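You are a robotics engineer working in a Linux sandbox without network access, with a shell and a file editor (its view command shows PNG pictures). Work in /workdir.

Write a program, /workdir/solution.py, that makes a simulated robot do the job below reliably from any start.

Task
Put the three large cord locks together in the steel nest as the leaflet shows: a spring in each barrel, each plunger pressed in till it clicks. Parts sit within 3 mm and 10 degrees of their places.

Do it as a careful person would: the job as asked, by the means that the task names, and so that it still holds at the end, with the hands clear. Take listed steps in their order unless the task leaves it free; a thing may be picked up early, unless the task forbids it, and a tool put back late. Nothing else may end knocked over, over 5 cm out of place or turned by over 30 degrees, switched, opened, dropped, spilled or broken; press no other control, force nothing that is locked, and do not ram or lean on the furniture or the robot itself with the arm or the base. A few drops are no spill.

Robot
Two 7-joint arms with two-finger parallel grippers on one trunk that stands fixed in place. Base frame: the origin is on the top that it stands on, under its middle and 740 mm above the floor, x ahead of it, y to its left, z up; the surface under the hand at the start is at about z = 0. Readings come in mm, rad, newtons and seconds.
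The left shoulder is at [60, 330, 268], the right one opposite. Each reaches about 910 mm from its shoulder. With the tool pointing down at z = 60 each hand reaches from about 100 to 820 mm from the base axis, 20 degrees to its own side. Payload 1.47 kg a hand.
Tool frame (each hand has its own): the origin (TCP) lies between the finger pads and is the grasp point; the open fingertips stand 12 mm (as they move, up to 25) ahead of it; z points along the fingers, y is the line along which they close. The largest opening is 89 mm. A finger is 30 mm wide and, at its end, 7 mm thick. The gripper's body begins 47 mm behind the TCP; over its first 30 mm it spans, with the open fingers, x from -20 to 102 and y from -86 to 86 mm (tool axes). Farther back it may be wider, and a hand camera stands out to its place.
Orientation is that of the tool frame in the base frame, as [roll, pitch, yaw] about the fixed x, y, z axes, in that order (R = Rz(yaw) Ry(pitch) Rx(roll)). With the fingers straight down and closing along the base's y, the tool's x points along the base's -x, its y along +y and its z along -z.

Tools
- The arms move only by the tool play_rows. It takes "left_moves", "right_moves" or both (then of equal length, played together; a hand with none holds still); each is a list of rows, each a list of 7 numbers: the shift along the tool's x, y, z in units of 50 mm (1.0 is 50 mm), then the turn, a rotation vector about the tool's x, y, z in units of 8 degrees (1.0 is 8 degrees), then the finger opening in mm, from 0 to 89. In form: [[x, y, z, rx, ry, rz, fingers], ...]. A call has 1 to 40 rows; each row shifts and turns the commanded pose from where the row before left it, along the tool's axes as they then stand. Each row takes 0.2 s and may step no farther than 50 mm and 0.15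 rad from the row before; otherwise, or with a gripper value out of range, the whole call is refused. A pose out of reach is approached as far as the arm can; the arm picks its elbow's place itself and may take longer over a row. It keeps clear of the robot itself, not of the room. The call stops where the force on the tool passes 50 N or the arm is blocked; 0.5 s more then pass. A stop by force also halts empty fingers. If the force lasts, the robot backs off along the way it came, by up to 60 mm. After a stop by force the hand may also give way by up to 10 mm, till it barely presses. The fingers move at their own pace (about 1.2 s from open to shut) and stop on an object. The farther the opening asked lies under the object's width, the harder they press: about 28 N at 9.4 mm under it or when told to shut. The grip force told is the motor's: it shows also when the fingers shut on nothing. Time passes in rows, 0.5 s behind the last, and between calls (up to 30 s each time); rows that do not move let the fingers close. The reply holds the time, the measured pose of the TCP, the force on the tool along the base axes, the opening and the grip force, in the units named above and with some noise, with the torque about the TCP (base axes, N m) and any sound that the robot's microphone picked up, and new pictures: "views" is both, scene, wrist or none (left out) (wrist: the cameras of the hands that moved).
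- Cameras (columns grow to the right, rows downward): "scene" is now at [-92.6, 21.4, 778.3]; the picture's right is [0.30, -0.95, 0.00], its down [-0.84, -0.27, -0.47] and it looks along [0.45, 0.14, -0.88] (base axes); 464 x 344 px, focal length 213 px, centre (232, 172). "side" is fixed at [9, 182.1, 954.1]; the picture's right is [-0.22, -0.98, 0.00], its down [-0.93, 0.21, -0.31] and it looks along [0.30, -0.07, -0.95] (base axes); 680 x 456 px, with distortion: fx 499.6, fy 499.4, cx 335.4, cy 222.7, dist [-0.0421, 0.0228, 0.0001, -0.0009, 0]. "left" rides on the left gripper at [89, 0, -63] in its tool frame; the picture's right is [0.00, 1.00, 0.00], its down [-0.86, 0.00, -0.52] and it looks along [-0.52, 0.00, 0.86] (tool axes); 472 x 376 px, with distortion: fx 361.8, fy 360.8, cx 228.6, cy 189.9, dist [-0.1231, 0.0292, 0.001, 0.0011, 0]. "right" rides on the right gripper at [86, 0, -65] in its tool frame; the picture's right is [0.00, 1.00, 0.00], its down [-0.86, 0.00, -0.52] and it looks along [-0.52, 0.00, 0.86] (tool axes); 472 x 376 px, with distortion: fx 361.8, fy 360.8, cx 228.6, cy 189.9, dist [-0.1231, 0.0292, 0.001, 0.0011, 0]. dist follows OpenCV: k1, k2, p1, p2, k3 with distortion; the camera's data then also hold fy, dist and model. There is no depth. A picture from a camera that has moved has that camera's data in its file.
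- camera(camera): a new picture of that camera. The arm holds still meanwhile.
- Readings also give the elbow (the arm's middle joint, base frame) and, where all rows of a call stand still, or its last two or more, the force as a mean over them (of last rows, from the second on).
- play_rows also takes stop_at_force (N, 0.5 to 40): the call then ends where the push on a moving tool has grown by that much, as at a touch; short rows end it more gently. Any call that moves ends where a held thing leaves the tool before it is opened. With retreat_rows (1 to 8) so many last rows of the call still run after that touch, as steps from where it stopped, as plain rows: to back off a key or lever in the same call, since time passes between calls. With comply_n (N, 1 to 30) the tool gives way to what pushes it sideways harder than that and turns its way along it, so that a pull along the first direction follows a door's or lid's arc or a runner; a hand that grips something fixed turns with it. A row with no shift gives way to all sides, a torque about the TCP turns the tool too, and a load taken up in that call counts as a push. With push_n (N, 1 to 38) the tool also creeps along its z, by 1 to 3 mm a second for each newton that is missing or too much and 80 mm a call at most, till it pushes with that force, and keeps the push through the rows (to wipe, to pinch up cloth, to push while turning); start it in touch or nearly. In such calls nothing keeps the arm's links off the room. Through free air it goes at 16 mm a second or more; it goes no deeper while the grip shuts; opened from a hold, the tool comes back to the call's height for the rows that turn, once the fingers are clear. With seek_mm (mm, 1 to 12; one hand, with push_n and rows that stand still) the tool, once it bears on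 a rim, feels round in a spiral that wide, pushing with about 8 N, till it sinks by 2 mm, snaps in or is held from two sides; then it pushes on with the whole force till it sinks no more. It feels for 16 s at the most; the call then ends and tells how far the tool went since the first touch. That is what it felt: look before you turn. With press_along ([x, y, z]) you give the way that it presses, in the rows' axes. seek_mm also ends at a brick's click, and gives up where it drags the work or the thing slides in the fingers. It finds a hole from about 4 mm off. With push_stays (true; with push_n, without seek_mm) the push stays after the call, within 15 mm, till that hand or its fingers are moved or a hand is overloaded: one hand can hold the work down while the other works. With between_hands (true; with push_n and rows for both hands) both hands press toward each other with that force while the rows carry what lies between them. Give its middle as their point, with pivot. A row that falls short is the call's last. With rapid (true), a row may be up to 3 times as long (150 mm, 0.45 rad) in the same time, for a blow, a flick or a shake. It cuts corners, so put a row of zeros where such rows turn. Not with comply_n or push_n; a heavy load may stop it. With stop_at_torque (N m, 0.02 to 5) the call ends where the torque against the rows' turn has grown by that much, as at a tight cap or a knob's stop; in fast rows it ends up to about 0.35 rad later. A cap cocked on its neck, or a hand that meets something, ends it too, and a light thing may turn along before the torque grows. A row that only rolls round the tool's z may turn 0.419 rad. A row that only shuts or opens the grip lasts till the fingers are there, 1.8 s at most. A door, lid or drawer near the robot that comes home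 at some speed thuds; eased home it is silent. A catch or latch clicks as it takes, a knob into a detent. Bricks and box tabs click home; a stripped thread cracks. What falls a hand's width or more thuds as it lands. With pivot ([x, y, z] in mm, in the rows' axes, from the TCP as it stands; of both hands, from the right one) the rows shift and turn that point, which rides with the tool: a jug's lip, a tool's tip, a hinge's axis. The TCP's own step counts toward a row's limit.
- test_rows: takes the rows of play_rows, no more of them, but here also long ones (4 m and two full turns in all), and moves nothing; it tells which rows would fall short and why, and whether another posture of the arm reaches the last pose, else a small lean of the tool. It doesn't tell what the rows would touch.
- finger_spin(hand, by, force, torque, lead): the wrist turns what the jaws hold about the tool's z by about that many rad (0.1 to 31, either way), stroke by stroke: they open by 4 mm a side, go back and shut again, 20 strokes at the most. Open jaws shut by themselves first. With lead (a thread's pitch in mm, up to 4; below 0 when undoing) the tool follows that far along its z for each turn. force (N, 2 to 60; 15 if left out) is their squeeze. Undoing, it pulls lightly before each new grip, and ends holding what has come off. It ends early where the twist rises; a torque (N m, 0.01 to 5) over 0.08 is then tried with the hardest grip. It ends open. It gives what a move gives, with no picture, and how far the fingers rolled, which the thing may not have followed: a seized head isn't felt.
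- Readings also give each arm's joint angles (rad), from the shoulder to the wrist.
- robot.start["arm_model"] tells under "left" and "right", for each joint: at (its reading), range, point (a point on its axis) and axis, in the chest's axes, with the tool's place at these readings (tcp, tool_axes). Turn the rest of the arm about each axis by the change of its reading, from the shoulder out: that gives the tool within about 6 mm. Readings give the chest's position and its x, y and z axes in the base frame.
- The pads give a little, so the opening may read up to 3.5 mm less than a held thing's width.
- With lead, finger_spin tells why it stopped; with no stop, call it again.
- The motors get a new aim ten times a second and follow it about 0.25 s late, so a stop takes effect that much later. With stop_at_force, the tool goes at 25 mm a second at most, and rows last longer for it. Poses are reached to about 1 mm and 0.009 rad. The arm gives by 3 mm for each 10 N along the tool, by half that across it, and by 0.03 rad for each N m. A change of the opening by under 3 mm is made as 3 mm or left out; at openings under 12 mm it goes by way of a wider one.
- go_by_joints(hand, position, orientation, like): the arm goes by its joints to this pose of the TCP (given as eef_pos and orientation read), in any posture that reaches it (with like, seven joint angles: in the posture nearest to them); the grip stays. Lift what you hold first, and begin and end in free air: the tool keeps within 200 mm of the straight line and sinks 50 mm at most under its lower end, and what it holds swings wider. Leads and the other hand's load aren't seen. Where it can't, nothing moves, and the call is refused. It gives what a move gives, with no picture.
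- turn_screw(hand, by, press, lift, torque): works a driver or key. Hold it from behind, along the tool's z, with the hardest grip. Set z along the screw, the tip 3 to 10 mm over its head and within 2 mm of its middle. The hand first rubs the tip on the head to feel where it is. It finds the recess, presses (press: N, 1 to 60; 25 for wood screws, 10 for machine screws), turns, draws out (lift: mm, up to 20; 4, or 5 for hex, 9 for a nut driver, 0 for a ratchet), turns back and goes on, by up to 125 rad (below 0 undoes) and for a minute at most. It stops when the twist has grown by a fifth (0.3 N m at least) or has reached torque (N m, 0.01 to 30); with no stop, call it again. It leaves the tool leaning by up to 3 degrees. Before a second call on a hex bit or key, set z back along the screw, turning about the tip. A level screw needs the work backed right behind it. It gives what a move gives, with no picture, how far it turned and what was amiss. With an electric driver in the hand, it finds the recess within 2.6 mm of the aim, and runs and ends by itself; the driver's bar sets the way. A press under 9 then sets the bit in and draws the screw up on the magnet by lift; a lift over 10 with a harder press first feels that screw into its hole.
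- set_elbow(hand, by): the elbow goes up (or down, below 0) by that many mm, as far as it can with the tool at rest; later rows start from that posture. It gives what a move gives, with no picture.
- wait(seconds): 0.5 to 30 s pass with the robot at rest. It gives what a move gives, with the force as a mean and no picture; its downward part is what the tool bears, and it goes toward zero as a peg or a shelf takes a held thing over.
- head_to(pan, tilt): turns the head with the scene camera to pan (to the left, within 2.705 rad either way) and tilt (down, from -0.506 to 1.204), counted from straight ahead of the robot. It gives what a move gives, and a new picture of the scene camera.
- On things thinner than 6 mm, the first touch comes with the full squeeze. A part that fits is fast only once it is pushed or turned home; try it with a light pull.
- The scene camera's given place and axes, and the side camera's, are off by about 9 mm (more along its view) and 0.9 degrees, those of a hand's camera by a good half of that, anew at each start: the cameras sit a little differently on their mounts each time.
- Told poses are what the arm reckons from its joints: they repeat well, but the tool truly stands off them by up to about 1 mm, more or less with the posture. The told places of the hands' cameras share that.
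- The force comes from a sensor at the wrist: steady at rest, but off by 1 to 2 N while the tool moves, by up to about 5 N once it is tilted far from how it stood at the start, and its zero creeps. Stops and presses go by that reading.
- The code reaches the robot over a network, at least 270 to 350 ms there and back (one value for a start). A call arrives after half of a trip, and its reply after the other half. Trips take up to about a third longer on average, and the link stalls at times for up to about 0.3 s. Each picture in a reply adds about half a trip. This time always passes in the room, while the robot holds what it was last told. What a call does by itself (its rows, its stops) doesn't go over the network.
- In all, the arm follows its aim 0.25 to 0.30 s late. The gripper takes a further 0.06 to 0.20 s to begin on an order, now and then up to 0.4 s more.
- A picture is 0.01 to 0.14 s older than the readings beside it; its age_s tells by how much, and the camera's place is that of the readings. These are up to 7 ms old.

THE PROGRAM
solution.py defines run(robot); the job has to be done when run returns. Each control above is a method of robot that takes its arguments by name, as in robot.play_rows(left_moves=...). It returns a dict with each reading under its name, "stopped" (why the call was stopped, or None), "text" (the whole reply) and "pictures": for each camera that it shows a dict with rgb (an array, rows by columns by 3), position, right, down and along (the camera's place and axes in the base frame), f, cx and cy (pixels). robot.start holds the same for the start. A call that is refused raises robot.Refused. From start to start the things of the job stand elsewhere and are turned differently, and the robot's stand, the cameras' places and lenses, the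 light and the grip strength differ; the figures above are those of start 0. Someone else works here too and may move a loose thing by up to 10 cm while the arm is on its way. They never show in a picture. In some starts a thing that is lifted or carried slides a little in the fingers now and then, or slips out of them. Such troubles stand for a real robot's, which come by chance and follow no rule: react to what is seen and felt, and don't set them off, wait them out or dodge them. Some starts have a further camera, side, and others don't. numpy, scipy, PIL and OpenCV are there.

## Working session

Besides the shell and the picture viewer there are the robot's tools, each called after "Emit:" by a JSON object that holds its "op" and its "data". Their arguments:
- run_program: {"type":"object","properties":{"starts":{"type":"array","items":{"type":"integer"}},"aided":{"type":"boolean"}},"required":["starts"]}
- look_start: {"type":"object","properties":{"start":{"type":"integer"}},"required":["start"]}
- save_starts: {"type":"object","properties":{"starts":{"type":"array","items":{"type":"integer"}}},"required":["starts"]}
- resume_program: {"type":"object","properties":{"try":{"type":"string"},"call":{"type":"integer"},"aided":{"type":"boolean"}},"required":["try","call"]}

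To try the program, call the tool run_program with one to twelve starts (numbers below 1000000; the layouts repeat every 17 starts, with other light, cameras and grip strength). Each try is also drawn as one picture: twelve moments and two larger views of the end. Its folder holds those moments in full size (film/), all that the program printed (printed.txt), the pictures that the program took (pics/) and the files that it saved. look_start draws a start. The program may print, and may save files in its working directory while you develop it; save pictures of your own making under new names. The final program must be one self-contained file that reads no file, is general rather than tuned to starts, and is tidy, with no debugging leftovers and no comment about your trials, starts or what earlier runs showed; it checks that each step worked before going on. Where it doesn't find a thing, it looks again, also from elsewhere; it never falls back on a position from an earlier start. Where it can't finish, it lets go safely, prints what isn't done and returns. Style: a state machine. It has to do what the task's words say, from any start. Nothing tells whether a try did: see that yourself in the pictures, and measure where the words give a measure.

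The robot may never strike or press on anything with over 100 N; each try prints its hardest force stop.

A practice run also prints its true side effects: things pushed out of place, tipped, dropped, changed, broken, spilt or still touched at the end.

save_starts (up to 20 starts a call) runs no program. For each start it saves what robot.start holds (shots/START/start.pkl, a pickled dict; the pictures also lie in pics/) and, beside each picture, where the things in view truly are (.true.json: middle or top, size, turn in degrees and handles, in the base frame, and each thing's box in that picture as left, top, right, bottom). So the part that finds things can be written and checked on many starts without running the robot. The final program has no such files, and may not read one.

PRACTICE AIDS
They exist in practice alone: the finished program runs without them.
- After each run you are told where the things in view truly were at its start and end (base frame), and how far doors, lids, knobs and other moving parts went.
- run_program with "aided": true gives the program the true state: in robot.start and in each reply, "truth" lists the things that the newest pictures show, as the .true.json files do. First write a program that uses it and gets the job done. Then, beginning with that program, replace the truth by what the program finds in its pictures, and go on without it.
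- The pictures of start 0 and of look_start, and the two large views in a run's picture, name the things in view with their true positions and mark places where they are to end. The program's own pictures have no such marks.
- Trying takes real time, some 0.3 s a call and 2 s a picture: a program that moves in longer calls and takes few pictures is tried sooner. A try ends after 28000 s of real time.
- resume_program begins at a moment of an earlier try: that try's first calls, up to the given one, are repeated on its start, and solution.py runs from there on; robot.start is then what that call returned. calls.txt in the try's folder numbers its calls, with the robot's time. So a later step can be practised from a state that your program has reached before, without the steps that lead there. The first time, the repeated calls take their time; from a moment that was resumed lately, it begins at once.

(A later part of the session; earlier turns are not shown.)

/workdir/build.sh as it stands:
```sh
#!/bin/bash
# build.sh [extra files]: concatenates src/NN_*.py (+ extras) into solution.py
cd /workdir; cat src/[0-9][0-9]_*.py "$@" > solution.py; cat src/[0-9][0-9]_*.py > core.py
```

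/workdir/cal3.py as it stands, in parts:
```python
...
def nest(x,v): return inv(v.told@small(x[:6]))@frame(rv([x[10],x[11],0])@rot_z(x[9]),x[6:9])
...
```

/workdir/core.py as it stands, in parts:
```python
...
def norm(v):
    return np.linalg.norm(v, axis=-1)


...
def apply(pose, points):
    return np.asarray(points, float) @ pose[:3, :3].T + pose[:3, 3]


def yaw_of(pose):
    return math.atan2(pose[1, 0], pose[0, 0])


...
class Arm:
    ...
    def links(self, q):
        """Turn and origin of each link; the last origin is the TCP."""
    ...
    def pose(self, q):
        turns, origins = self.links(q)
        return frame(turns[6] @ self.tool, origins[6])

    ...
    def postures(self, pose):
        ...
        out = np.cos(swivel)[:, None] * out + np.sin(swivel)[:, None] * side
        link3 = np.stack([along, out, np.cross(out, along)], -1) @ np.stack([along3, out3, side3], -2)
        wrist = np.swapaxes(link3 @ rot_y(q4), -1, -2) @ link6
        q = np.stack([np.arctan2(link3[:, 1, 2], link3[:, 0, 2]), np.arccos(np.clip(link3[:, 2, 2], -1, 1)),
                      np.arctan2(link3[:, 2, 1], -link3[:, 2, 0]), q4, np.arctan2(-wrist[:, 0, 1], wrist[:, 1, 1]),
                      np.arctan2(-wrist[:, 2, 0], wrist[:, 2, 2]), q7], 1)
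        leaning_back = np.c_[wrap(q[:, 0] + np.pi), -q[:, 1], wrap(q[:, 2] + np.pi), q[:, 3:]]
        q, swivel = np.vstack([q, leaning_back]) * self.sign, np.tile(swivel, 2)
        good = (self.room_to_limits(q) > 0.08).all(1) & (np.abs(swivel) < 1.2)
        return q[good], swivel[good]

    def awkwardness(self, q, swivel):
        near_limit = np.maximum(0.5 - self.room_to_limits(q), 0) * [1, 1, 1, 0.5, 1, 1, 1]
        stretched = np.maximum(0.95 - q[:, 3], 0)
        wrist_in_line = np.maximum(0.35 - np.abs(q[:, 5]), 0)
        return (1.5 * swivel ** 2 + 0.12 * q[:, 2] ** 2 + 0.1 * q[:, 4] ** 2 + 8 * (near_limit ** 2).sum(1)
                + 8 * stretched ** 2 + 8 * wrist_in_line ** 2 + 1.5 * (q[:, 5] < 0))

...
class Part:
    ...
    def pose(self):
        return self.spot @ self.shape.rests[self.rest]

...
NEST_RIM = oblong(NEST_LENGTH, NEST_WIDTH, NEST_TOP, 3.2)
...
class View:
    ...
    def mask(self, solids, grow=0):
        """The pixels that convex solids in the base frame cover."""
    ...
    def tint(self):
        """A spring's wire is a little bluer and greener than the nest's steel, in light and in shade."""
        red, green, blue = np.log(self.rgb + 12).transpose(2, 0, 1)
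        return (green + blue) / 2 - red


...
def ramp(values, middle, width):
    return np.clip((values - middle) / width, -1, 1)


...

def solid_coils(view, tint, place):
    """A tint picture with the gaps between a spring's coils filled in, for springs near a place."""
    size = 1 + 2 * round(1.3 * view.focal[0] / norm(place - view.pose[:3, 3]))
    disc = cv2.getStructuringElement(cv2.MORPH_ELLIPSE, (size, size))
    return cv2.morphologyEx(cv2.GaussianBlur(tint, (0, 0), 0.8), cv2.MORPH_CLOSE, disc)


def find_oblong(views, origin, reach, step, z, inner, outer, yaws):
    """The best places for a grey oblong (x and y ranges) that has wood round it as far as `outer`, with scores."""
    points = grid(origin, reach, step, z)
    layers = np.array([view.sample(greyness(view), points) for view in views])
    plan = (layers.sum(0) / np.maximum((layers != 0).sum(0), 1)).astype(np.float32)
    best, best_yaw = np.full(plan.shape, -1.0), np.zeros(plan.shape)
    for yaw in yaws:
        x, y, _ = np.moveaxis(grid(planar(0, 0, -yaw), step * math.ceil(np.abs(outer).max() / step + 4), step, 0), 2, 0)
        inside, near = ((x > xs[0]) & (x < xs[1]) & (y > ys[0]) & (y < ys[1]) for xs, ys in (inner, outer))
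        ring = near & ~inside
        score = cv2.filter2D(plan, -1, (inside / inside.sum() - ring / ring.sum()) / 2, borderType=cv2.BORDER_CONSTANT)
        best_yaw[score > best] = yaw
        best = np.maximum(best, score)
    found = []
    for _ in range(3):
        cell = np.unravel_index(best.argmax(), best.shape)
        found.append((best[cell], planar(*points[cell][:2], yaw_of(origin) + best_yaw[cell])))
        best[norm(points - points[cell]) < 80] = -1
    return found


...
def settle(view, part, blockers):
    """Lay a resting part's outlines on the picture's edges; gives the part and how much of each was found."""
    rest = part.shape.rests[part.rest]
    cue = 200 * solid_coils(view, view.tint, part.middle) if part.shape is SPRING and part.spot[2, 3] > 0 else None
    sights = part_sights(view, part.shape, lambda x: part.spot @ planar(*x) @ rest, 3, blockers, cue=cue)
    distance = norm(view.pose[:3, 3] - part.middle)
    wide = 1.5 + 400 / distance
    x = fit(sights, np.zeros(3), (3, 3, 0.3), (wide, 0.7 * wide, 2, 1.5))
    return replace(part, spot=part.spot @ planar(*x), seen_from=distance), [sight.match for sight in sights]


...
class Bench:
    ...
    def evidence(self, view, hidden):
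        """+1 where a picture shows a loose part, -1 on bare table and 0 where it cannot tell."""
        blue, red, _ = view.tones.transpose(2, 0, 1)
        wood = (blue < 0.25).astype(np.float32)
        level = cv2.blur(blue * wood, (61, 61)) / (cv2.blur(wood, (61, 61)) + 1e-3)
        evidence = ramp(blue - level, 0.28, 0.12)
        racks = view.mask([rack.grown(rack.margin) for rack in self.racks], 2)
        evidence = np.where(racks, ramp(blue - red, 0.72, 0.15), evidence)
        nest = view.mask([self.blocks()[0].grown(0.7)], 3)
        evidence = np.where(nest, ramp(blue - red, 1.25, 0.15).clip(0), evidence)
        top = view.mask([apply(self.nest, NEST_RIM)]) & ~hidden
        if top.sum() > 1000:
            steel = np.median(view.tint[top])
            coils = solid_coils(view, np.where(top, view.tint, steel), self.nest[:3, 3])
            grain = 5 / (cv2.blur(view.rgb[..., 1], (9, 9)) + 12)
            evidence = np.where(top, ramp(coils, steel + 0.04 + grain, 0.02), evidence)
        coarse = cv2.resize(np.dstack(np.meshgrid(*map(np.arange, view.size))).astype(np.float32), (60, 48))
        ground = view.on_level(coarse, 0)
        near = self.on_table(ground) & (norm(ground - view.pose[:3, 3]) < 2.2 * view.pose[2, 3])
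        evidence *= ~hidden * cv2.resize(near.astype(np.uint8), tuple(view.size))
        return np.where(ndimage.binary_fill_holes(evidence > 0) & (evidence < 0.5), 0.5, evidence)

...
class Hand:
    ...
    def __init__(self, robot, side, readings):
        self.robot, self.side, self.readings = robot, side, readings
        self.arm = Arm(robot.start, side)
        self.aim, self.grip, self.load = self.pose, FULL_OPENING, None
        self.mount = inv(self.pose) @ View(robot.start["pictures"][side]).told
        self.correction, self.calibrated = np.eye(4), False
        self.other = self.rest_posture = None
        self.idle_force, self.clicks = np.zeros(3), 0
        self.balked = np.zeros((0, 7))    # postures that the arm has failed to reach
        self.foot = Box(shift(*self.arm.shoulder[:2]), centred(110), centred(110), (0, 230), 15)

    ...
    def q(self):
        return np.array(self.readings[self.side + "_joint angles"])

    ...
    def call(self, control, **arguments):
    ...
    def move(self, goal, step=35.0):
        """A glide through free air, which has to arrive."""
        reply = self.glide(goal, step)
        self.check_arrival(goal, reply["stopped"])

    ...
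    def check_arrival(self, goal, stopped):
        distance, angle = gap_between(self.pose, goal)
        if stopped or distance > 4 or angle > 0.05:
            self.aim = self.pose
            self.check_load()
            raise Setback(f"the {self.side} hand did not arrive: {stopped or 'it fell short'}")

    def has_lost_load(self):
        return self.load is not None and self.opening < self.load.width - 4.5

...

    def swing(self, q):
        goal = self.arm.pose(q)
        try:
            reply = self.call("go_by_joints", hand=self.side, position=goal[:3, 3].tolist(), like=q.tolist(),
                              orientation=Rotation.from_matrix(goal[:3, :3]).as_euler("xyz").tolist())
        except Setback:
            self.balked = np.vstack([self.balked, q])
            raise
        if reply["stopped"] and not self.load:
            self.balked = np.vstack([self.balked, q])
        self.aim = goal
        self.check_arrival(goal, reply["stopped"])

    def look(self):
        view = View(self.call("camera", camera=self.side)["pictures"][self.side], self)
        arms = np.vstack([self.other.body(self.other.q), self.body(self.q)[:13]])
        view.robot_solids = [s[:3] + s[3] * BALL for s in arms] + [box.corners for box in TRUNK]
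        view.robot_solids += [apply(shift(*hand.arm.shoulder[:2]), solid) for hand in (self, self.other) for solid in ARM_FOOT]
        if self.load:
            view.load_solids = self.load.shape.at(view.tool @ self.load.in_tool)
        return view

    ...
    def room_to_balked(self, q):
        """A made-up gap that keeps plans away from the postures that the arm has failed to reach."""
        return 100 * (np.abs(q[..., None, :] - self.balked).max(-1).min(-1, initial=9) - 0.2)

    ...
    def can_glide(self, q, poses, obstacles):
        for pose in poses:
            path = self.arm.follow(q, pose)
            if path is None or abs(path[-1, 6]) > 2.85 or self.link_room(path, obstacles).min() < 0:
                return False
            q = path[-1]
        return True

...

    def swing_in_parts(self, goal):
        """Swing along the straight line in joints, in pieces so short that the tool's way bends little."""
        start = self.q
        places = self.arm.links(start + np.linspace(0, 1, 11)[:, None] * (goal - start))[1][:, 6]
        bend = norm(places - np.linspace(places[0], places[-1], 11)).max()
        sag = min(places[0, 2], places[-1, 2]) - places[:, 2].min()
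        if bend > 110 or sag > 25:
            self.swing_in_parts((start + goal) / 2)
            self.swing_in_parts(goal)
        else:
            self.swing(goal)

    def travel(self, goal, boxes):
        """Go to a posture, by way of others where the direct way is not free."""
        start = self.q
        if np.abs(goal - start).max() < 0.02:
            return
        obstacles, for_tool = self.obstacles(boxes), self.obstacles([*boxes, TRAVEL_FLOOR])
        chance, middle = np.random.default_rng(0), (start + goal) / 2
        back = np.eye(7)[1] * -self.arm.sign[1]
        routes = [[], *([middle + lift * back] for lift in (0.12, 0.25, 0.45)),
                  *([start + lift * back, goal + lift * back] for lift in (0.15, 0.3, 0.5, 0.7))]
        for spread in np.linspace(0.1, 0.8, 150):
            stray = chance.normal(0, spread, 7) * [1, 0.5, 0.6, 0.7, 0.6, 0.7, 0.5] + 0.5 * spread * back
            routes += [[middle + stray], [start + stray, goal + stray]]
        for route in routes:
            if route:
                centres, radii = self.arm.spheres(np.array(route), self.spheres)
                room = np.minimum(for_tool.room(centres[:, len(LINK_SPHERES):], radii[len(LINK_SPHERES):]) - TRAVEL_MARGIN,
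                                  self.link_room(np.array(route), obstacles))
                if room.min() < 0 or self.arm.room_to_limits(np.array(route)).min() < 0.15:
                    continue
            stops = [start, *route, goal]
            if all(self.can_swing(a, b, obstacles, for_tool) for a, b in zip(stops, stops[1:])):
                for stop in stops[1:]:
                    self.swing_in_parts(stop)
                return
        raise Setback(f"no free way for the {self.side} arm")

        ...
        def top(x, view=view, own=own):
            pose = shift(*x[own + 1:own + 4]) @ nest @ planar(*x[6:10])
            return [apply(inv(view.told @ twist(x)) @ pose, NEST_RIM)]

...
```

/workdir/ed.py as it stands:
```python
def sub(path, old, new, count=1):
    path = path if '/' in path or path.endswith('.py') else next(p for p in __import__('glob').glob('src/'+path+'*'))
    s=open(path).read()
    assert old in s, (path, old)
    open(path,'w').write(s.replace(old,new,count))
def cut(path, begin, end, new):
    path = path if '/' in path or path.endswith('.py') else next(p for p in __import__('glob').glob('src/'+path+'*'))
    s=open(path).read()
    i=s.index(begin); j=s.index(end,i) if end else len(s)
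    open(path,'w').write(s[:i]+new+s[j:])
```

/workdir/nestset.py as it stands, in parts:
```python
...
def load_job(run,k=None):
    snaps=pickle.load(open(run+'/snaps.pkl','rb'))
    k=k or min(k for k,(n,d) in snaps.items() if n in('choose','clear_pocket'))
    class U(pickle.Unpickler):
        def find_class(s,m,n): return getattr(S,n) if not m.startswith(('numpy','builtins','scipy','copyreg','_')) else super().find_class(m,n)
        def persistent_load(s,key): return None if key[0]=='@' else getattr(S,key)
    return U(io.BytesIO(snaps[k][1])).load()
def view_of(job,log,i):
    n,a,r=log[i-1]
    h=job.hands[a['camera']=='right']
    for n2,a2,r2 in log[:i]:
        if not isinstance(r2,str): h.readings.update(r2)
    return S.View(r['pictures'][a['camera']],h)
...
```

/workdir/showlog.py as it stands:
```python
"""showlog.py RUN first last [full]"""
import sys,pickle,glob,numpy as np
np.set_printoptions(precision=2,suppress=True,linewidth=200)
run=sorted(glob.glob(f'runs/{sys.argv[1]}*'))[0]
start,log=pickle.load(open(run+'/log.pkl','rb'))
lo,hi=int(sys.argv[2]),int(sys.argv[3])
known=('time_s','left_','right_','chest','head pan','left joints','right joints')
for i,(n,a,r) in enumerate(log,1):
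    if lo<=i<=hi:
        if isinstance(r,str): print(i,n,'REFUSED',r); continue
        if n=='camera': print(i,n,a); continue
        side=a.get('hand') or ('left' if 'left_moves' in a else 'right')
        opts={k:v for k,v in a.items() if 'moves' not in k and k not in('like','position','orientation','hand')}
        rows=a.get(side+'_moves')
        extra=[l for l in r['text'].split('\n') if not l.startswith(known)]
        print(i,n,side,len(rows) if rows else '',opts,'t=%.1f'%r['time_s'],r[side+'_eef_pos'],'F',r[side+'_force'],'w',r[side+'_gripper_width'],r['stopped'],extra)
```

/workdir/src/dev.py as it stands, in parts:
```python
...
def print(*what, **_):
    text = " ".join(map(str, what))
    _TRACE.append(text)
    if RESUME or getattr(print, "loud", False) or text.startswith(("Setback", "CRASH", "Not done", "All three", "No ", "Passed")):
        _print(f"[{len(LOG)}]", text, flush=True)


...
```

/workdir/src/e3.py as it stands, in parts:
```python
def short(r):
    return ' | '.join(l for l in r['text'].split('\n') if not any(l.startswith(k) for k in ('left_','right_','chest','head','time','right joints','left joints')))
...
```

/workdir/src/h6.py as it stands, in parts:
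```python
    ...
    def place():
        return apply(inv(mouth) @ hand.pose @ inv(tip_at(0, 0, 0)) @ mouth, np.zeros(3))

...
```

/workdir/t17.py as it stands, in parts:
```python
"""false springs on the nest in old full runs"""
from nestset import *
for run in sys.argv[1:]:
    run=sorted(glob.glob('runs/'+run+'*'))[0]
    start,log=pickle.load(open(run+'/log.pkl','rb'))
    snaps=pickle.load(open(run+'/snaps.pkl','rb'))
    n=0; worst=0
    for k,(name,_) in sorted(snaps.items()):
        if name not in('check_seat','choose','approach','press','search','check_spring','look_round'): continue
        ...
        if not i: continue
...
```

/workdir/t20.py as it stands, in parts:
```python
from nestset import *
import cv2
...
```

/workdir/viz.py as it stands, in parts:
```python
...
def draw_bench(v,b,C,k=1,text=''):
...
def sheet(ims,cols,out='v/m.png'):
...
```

View /workdir/v/m.png

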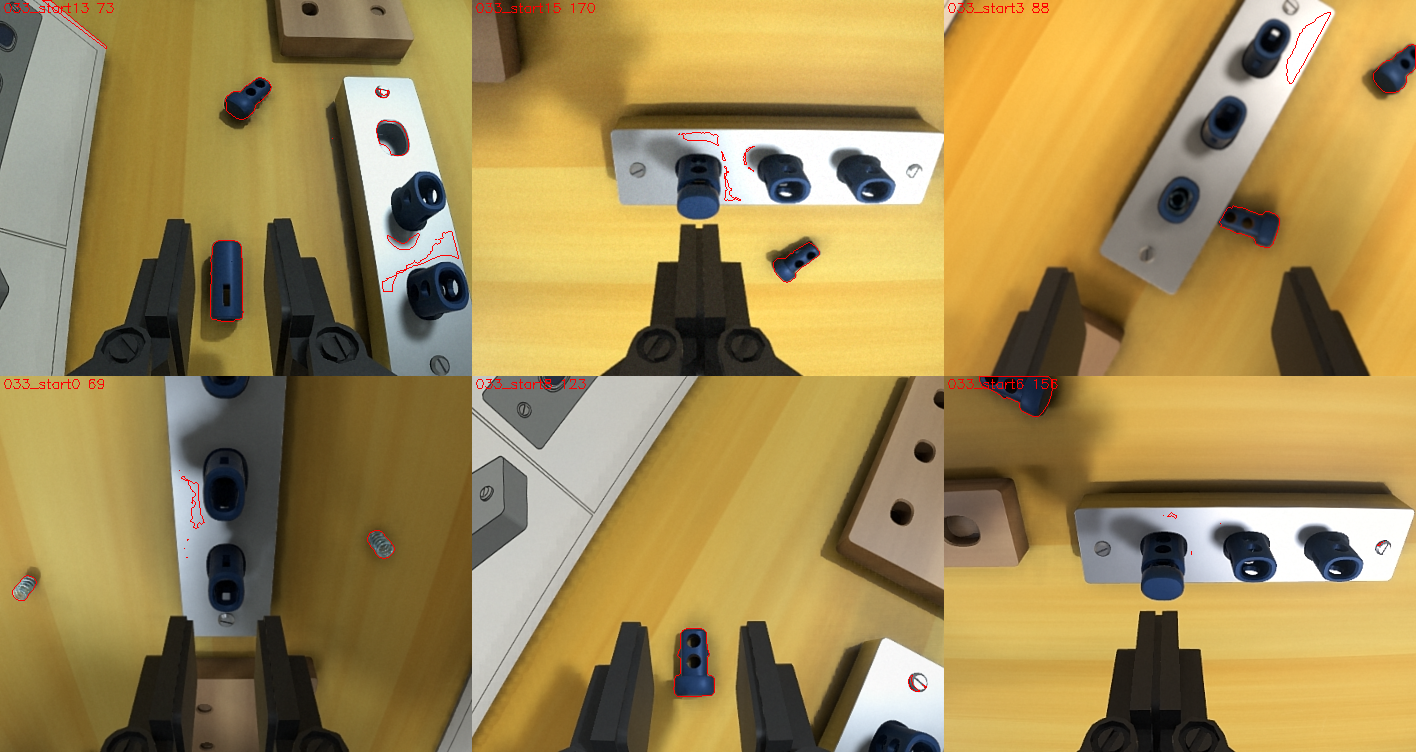

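```bash
cd /workdir && python3 - <<'E'
from ed import *
cut('50','        top = view.mask([apply(self.nest, NEST_RIM)]) & ~hidden','        coarse = cv2.resize','''        top = view.mask([apply(self.nest, NEST_RIM)]) & ~hidden
        if top.sum() > 1000:
            evidence = np.where(top & (evidence <= 0), coil_evidence(view, top, self.nest[:3, 3]), evidence)
''')
cut('40','def solid_coils(','def find_oblong(','''def coil_gap(view, place):
    """A disc as wide in the picture as the gaps between the coils of a spring near a place."""
    size = 1 + 2 * round(1.3 * view.focal[0] / norm(place - view.pose[:3, 3]))
    return cv2.getStructuringElement(cv2.MORPH_ELLIPSE, (size, size))


def solid_coils(tint, gap):
    return cv2.morphologyEx(cv2.GaussianBlur(tint, (0, 0), 0.8), cv2.MORPH_CLOSE, gap)


def coil_evidence(view, steel, place):
    """+1 where a spring shows within a mask of steel, and -1 elsewhere. Glare is tinted too, but it is smooth."""
    gap, green = coil_gap(view, place), view.rgb[..., 1] + 12
    plain = steel & (view.rgb.max(2) < 245)
    level = np.median(view.tint[plain if plain.any() else steel])
    grain = 5 / cv2.blur(green, (9, 9))
    tinted = ramp(solid_coils(np.where(steel, view.tint, level), gap), level + 0.04 + grain, 0.02)
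    return np.minimum(tinted, ramp(cv2.dilate(green, gap) / cv2.erode(green, gap), 1.15, 0.03))


''')
sub('40','200 * solid_coils(view, view.tint, part.middle) if','200 * solid_coils(view.tint, coil_gap(view, part.middle)) if')
# swings
cut('60','    def swing(self, q):','    def look(self):','''    def swing(self, q):
        """Go to a posture by the joints; tells whether the robot agreed to."""
        goal = self.arm.pose(q)
        try:
            reply = self.call("go_by_joints", hand=self.side, position=goal[:3, 3].tolist(), like=q.tolist(),
                              orientation=Rotation.from_matrix(goal[:3, :3]).as_euler("xyz").tolist())
        except Setback:
            return False
        if reply["stopped"] and not self.has_lost_load():
            self.balked = np.vstack([self.balked, self.q, q])
        self.aim = goal
        self.check_arrival(goal, reply["stopped"])
        return True

''')
cut('60','    def swing_in_parts(self, goal):','    def travel(','''    def swing_in_parts(self, goal, depth=0):
        """Swing along the straight line in joints, in pieces so short that the tool's way bends little.

        A piece that the robot refuses is halved as well, and glided once it is short.
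        """
        start = self.q
        places = self.arm.links(start + np.linspace(0, 1, 11)[:, None] * (goal - start))[1][:, 6]
        bend = norm(places - np.linspace(places[0], places[-1], 11)).max()
        sag = min(places[0, 2], places[-1, 2]) - places[:, 2].min()
        if bend < 110 and sag < 25 and self.swing(goal):
            return
        if depth < 5 and np.abs(goal - start).max() > 0.4:
            self.swing_in_parts((start + goal) / 2, depth + 1)
            self.swing_in_parts(goal, depth + 1)
        else:
            self.move(self.arm.pose(goal))

''')
sub('60','# postures that the arm has failed to reach\n','# postures at or before which the arm was stopped\n')
sub('60','from the postures that the arm has failed to reach."""','from the postures where the arm has met something."""')
sub('20','''(np.abs(swivel) < 1.2)
''','''(np.abs(swivel) < 1.2) & (q[:, 5] > 0.15)
''')
sub('20','''        wrist_in_line = np.maximum(0.35 - np.abs(q[:, 5]), 0)
''','''        wrist_in_line = np.maximum(0.45 - q[:, 5], 0)
''')
sub('20','''        return (1.5 * swivel ** 2 + 0.12 * q[:, 2] ** 2 + 0.1 * q[:, 4] ** 2 + 8 * (near_limit ** 2).sum(1)
                + 8 * stretched ** 2 + 8 * wrist_in_line ** 2 + 1.5 * (q[:, 5] < 0))''','''        return (1.5 * swivel ** 2 + 0.12 * q[:, 2] ** 2 + 0.15 * q[:, 4] ** 2 + 8 * (near_limit ** 2).sum(1)
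                + 8 * stretched ** 2 + 8 * wrist_in_line ** 2)''')
sub('60','if path is None or abs(path[-1, 6]) > 2.85 or','if path is None or abs(path[-1, 6]) > 2.85 or path[:, 5].min() < 0.1 or')
E
./build.sh; python3 t20.py | awk '{print $1,$2,$3,$4,$5,$6,$7,$8}' | cut -c1-62 | paste - - - ; for r in 033_start0 033_start3 033_start6 033_start8 033_start13 033_start15; do python3 t17.py $r 2>&1 | tail -6 & done; wait; cat t4all.sh; cat t4.py
```

```text
029_start1 [('spring (flat) at (260, -158)', 157)] []	030_start1 [('spring (flat) at (259, -156)', 146)] [[259.0,	030_start14 [('spring (flat) at (400, -167)', 157)] [[399.0,
030_start31 [('spring (flat) at (419, -188)', 480)] [[420.0,	030_start48 [('spring (flat) at (412, -196)', 462)] [[412.0,	031_start1 [('spring (flat) at (259, -159)', 146)] [[259.0,
031_start18 [('spring (flat) at (277, -190)', 476)] [[278.0,	031_start31 [('spring (flat) at (395, -172)', 478)] [[395.0,	032_start1 [('spring (flat) at (257, -190)', 146)] [[258.0,
033_start1 75 [('spring (flat) at (255, -192)', 146)]	033_start1 91 [('spring (flat) at (255, -192)', 134)]	033_start1 137 [('spring (flat) at (254, -192)', 477)]
033_start1 170 [('spring (flat) at (255, -193)', 564)]	033_start1 173 [('spring (flat) at (256, -194)', 579)]	033_start14 70 [('spring (flat) at (422, -193)', 157)]
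033_start14 74 [('spring (flat) at (423, -193)', 165)]	033_start14 77 [('spring (flat) at (423, -193)', 175)]	033_start14 87 [('spring (flat) at (324, -101)', 616)]
033_start14 96 [('spring (flat) at (424, -194)', 167)]	033_start14 99 [('spring (flat) at (422, -194)', 176)]	
runs/033_start13 choose 73 834 [] 2
runs/033_start13 22 views, worst 834
runs/033_start6 22 views, worst 5
runs/033_start3 21 views, worst 7
runs/033_start15 choose 116 47 [] 0
runs/033_start15 23 views, worst 47
runs/033_start8 choose 72 65 [] 0
runs/033_start8 choose 123 48 [] 1
runs/033_start8 choose 180 31 [] 0
runs/033_start8 22 views, worst 65
runs/033_start0 choose 72 28 [] 0
runs/033_start0 29 views, worst 28
(python3 t4.py 0 1 2 3 4 5 6 7 8 > /tmp/a.txt 2>&1 & python3 t4.py 9 10 11 12 13 14 15 16 > /tmp/b.txt 2>&1; wait); cat /tmp/a.txt /tmp/b.txt | awk '/rest/{print substr($0,1,3), $NF; next} {c=0; for(i=1;i<=NF;i++) if($i=="cost") c=$(i+1); if(c>2.4||/NONE|STAGED|rror/) print}'
from stats import *
import core,time,types,sys
class R:
    Refused=RuntimeError
def world(i):
    s=pickle.load(open(f'shots/{i}/start.pkl','rb')); r=R(); r.start=s; rd=dict(s)
    H=[Hand(r,h,rd) for h in SIDES]; H[0].other,H[1].other=H[1],H[0]
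    b=Bench(nest_true(i),(-620,620,400)); seen=[]
    for t in truth(i)+truth(i+17):
        c=np.array(t['centre']); n=t['name'].split()[-1]; y=rad(t['yaw'])
        if any(n==m and norm(c-d)<5 for m,d in seen): continue
        seen.append((n,c))
        if n=='leaflet': b.leaflet=planar(c[0],c[1],y)@shift(y=-96.5)
        elif n=='rack': b.racks.append(Box(planar(c[0],c[1],y),centred(t['size'][0]),centred(t['size'][1]),(0,18),0.6))
        elif n=='barrel': b.loose.append(Part(BARREL,'upright' if t['tilt']<20 else 'edge',planar(c[0],c[1],y)))
        elif n=='spring':
            if c[2]<10: b.loose.append(Part(SPRING,'upright',planar(c[0],c[1],0)))
        else: b.loose.append(Part(PLUNGER,'flat',planar(c[0],c[1],y-np.pi/2)))
    return s,H,b
def rest_posture(hand,b):
    obstacles=Obstacles(b.boxes()+[hand.other.foot]); best=None
    for radius,az,z in itertools.product((260,330),np.radians(np.arange(-100,101,20)),(330,)):
        p=hand.arm.shoulder*[1,1,0]+[radius*math.cos(az),radius*math.sin(az),z]
        for dy in (-1.5,1.5):
            pose=frame(tool_turn(az+dy),p)
            if tool_room(pose,tool_spheres(89),obstacles)<15: continue
            q,c=hand.posture_for([pose],obstacles)
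            if q is None: continue
            c+=0.02*max(480-norm(p[:2]-b.nest[:2,3]),0)+0.02*max(330-p[1]*np.sign(hand.arm.shoulder[1]),0)+0.3*abs(az)
            if best is None or c<best[0]: best=c,q,p
    return best
if __name__=='__main__':
  for i in map(int,sys.argv[1:]):
    s,H,b=world(i); P=Planner(b,H)
    for h in H:
        c,h.rest_posture,p=rest_posture(h,b); print(i,h.side,'rest',p.round(),round(c,2),end=' | ')
    print(len(b.loose))
    for shape in LEAFLET_ORDER:
        for k,p in enumerate([p for p in b.loose if p.shape is shape]):
            t=time.time(); pl=P.plan([p],k%3,lambda h,g:0)
            if pl:
                z=pl.grasp.pose[:3,2]
                print('  ',p,pl.hand.side,'cost %.1f grasp %.1f w %.0f tilt %.0f'%(pl.cost,pl.grasp.cost,pl.grasp.width,np.degrees(np.arccos(-z[2]))),'STAGED '+str(pl.target.resting)+' %.1f'%pl.target.cost if pl.target.resting else '','%.1fs'%(time.time()-t))
            else: print('  ',p,'NONE %.1fs'%(time.time()-t))
            b.loose.remove(p)
            b.stacks[k%3][shape]=shift((k%3-1)*42,0,{BARREL:6,SPRING:10,PLUNGER:24}[shape])
        for k in range(3): b.stacks[k][shape]=shift((k%3-1)*42,0,{BARREL:6,SPRING:10,PLUNGER:24}[shape])
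```

```bash
cd /workdir && grep -v -E "^(flip|   lean|insert|nest|   leaned|touched|seat|bore)" runs/033_start7/trace.txt | cut -c1-170 | sed -n '/call 18[0-9] /,$p' | head -30; python3 showlog.py 033_start7 186 196 | cut -c1-220; python3 showlog.py 033_start14 213 226 | cut -c1-260
```

```text
   [call 180 heard: snap]
== approach call 182 t=342 right plunger (flat) at (450, 187) cost 0.7/0.0 tilt 0 STAGED pocket 2
== take call 185 t=347
grip 18.0 0.4 [ 0.31 -0.17 -0.2 ] [ 0.4 -0.2 -0.3]
== carry call 191 t=361
   [call 192 stopped: stopped (right hand): the held thing left the tool; the commanded pose is now the measured one]
Setback in carry: the plunger has slipped out
== recover call 192 t=363
== look_round call 193 t=364
== search call 196 t=368
== search call 198 t=370
== search call 200 t=374
== search call 202 t=377
== search call 204 t=380
== search call 207 t=388
Passed over in search: go_by_joints was refused: it found no way there; nothing moved
== search call 210 t=394
== search call 214 t=401
== search call 217 t=407
== search call 220 t=414
== search call 223 t=420
== search call 226 t=428
== search call 228 t=431
Passed over in search: no hand can look at (-20, 329)
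== search call 228 t=431
== search call 231 t=436
== search call 233 t=440
== search call 235 t=443
== search call 237 t=446
== search call 239 t=450
186 play_rows right 1 {} t=349.3 [460.0, 182.7, 77.2] F [0.5, 0.0, 0.5] w 26.7 None []
187 play_rows right 17 {'stop_at_force': 4} t=353.8 [459.9, 182.1, 27.2] F [0.9, 0.0, 0.1] w 26.7 None []
188 play_rows right 7 {'stop_at_force': 2.5} t=356.0 [460.0, 182.1, 25.3] F [0.1, -0.5, 0.4] w 26.7 stopped in row 7 (right hand): the force on the tool changed by as much as was asked; the commanded pose now lies on the
189 play_rows right 1 {} t=357.1 [460.2, 182.2, 26.1] F [0.3, -0.1, -0.4] w 26.7 None []
190 play_rows right 1 {} t=358.6 [460.2, 182.1, 26.0] F [0.4, -0.2, -0.3] w 18.0 None []
191 play_rows right 4 {} t=360.7 [459.8, 182.6, 77.0] F [0.4, -0.2, 0.4] w 18.0 None []
192 go_by_joints right  {} t=362.6 [467.3, 166.3, 149.1] F [0.6, -0.5, 0.3] w 0.0 stopped (right hand): the held thing left the tool; the commanded pose is now the measured one ['stopped (right hand): the held thing left
193 play_rows right 2 {} t=363.9 [467.0, 166.0, 163.0] F [0.7, -0.4, -0.1] w 0.0 None []
194 go_by_joints right  {} t=365.8 [432.8, 184.5, 230.0] F [0.5, -0.3, 1.2] w 0.0 None []
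195 play_rows right 1 {} t=368.1 [432.8, 184.6, 230.4] F [1.2, -0.7, 0.8] w 88.3 None []
196 camera {'camera': 'right'}
213 camera {'camera': 'right'}
214 go_by_joints right  {} t=365.3 [126.1, 31.2, 538.6] F [0.4, 0.3, 0.0] w 88.9 None []
215 go_by_joints right  {} t=368.6 [142.5, -183.5, 802.7] F [0.4, 0.7, -0.7] w 88.9 None []
216 go_by_joints right  {} t=371.1 [83.8, -0.4, 663.7] F [0.8, 0.2, -0.4] w 88.9 None []
217 go_by_joints right  {} t=373.9 [-343.6, -215.1, 716.3] F [0.6, 0.6, -0.2] w 88.9 None []
218 go_by_joints right  {} t=376.2 [-382.4, -60.3, 383.0] F [0.4, 0.2, -0.2] w 88.9 None []
219 go_by_joints right  {} t=378.5 [-244.2, -72.3, 98.9] F [0.0, 0.4, 0.1] w 88.9 None []
220 camera {'camera': 'right'}
221 go_by_joints right  {} t=386.4 [-270.6, -162.5, 255.9] F [-0.3, 0.4, -0.3] w 88.9 None []
222 camera {'camera': 'right'}
223 go_by_joints REFUSED it found no way there; nothing moved
224 go_by_joints right  {} t=391.6 [-270.7, -77.8, 597.4] F [0.8, 0.4, -0.1] w 88.9 None []
225 go_by_joints right  {} t=396.3 [-34.1, -212.3, 920.9] F [0.7, 0.8, -0.2] w 88.9 None []
226 go_by_joints right  {} t=399.5 [207.1, -277.6, 1096.1] F [-1.1, 0.4, -0.4] w 88.9 None []
```

```bash
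cd /workdir && sed -i 's|cv2.erode(green, gap), 1.15, 0.03))|cv2.erode(green, gap), 1.1, 0.02))|' src/40_find.py && ./build.sh && cat > t23.py <<'E'
from nestset import *
from viz import *
import time
run='runs/033_start7'
start,log=pickle.load(open(run+'/log.pkl','rb')); snaps=pickle.load(open(run+'/snaps.pkl','rb'))
ims=[]
for k in (196,198,200):
    job=load_job(run,k); b=job.bench
    print(k,[(str(p),round(p.seen_from),round(np.degrees(S.yaw_of(p.spot)))) for p in b.loose],np.round(b.puzzles).tolist(),b.leaflet[:2,3],np.degrees(S.yaw_of(b.leaflet)))
    v=view_of(job,log,k); ims.append(draw_bench(v,b,vars(S),1,str(k)))
sheet(ims,3)
E
python3 t23.py; bash t4all.sh
```

```text
196 [('plunger (flat) at (517, 161)', 317, 116)] [[531.0, 192.0, 7.0]] [533.52 178.08] -89.76924657602363
198 [('plunger (flat) at (517, 161)', 179, 116)] [[531.0, 192.0, 7.0]] [533.52 178.08] -89.76924657602363
200 [('plunger (flat) at (517, 161)', 179, 116)] [[531.0, 192.0, 7.0]] [533.52 178.08] -89.76924657602363
0 l 8
   plunger (flat) at (442, 247) left cost 1.5 grasp 0.0 w 18 tilt 0 STAGED plunger (flat) at (268, 125) 1.0 3.0s
1 l 7
   plunger (flat) at (346, -219) left cost 2.7 grasp 0.9 w 18 tilt 20 STAGED plunger (flat) at (168, -205) 1.0 3.3s
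   plunger (flat) at (216, -55) right cost 4.6 grasp 0.9 w 18 tilt 20 STAGED plunger (flat) at (168, -205) 2.5 3.4s
2 l 9
   plunger (flat) at (374, -286) right cost 4.0 grasp 2.0 w 18 tilt 45  0.2s
   plunger (flat) at (607, -268) right cost 2.8 grasp 2.0 w 18 tilt 45  0.2s
   plunger (flat) at (273, -120) left cost 1.9 grasp 0.1 w 18 tilt 0 STAGED plunger (flat) at (313, -217) 1.2 2.4s
3 l 9
   plunger (flat) at (387, -264) right cost 2.5 grasp 0.8 w 18 tilt 40  0.2s
   plunger (flat) at (326, -156) right cost 4.0 grasp 0.0 w 18 tilt 55  0.1s
4 l 7
   plunger (flat) at (201, -160) left cost 4.8 grasp 2.1 w 30 tilt 20 STAGED plunger (flat) at (168, -175) 2.5 4.6s
   plunger (flat) at (191, -271) right cost 6.8 grasp 2.5 w 30 tilt 32 STAGED plunger (flat) at (168, -205) 2.6 2.4s
5 l 8
   barrel (upright) at (194, 271) left cost 2.5 grasp 1.2 w 15 tilt 32  0.3s
   plunger (flat) at (300, 125) left cost 2.7 grasp 1.4 w 12 tilt 0 STAGED plunger (flat) at (348, 125) 0.9 2.1s
   plunger (flat) at (194, 83) left cost 1.5 grasp 0.0 w 18 tilt 0 STAGED plunger (flat) at (348, 125) 0.9 2.1s
6 l 9
   plunger (flat) at (468, -98) left cost 3.1 grasp 0.8 w 18 tilt 40  0.1s
   plunger (flat) at (355, -23) right cost 3.1 grasp 0.8 w 18 tilt 40  0.2s
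7 l 8
   plunger (flat) at (449, 187) right cost 1.0 grasp 0.0 w 18 tilt 0 STAGED plunger (flat) at (448, 125) 0.7 2.3s
   plunger (flat) at (245, 163) left cost 2.7 grasp 0.8 w 18 tilt 40  0.3s
8 l 9
   plunger (flat) at (327, -238) right cost 1.8 grasp 0.0 w 18 tilt 0 STAGED plunger (flat) at (313, -217) 1.2 2.8s
9 l 8
   plunger (flat) at (442, -129) left cost 3.5 grasp 1.3 w 18 tilt 40  0.2s
   plunger (flat) at (471, -81) left cost 2.6 grasp 0.8 w 18 tilt 40  0.2s
10  9
   barrel (upright) at (108, 26) right cost 3.1 grasp 2.5 w 20 tilt 15  0.1s
   spring (upright) at (443, -218) right cost 2.9 grasp 2.5 w 8 tilt 0  0.2s
   plunger (flat) at (282, -94) left cost 3.1 grasp 1.4 w 12 tilt 0 STAGED plunger (flat) at (313, -217) 1.2 2.4s
11  9
   plunger (flat) at (178, -20) left cost 2.9 grasp 0.3 w 18 tilt 47  0.3s
12  8
   spring (upright) at (449, -154) right cost 3.6 grasp 3.2 w 8 tilt 0  0.2s
   plunger (flat) at (457, 206) right cost 1.2 grasp 0.0 w 18 tilt 0 STAGED plunger (flat) at (268, 155) 1.0 2.4s
   plunger (flat) at (323, 67) right cost 3.1 grasp 1.8 w 30 tilt 0 STAGED plunger (flat) at (268, 125) 1.0 2.5s
13  7
   plunger (flat) at (435, 45) left cost 2.5 grasp 0.8 w 18 tilt 40  0.1s
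14  8
   plunger (flat) at (346, -67) left cost 1.5 grasp 0.0 w 18 tilt 0 STAGED plunger (flat) at (356, -260) 0.9 2.7s
15  9
   barrel (edge) at (249, -1) left cost 1.5 grasp 0.0 w 15 tilt 0 STAGED barrel (edge) at (271, -175) 1.2 3.5s
   plunger (flat) at (593, -228) right cost 1.7 grasp 0.0 w 18 tilt 0 STAGED plunger (flat) at (441, -90) 0.7 2.1s
   plunger (flat) at (340, -222) right cost 4.2 grasp 0.8 w 18 tilt 40  0.1s
16  9
   plunger (flat) at (230, -498) right cost 3.1 grasp 0.3 w 18 tilt 47 STAGED plunger (flat) at (218, -225) 1.6 3.2s
   plunger (flat) at (367, -325) left cost 4.5 grasp 0.9 w 18 tilt 20 STAGED plunger (flat) at (218, -225) 2.6 2.8s
```

View /workdir/v/m.png

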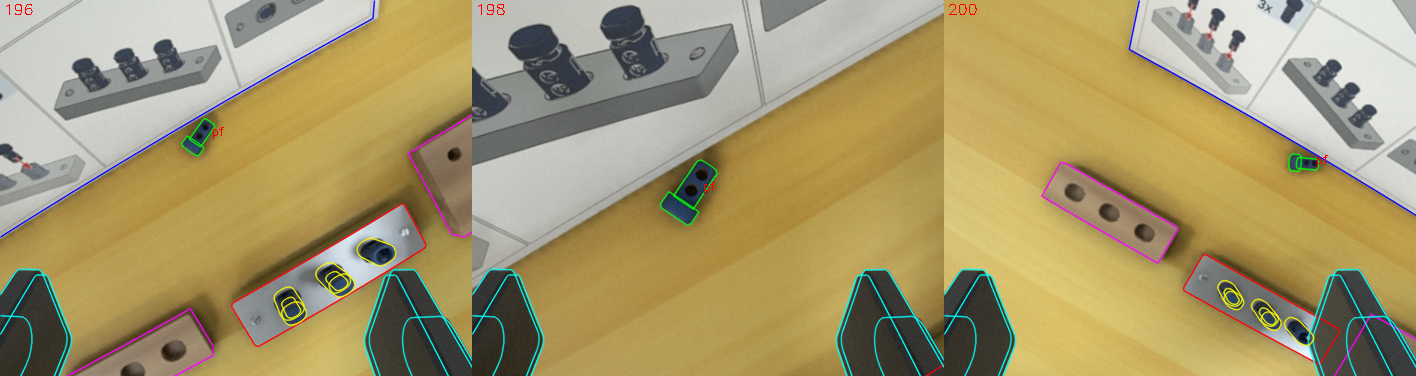

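```bash
cd /workdir && wc -l src/*.py && cat build.sh
```

```text
    23 src/00_head.py
   111 src/10_geom.py
   161 src/20_arm.py
   140 src/25_shapes.py
   211 src/30_view.py
   191 src/40_find.py
   170 src/50_bench.py
   269 src/60_hand.py
    92 src/65_measure.py
   262 src/70_plan.py
    65 src/75_tip.py
   576 src/80_job.py
   110 src/dev.py
    24 src/e1.py
    38 src/e2.py
    48 src/e3.py
     8 src/h0.py
    20 src/h1.py
    21 src/h2.py
     8 src/h3.py
    31 src/h4.py
    51 src/h5.py
   112 src/h6.py
    63 src/xarm.py
    44 src/xbase.py
   108 src/xvis.py
  2957 total
#!/bin/bash
# build.sh [extra files]: concatenates src/NN_*.py (+ extras) into solution.py
cd /workdir; cat src/[0-9][0-9]_*.py "$@" > solution.py; cat src/[0-9][0-9]_*.py > core.py
```

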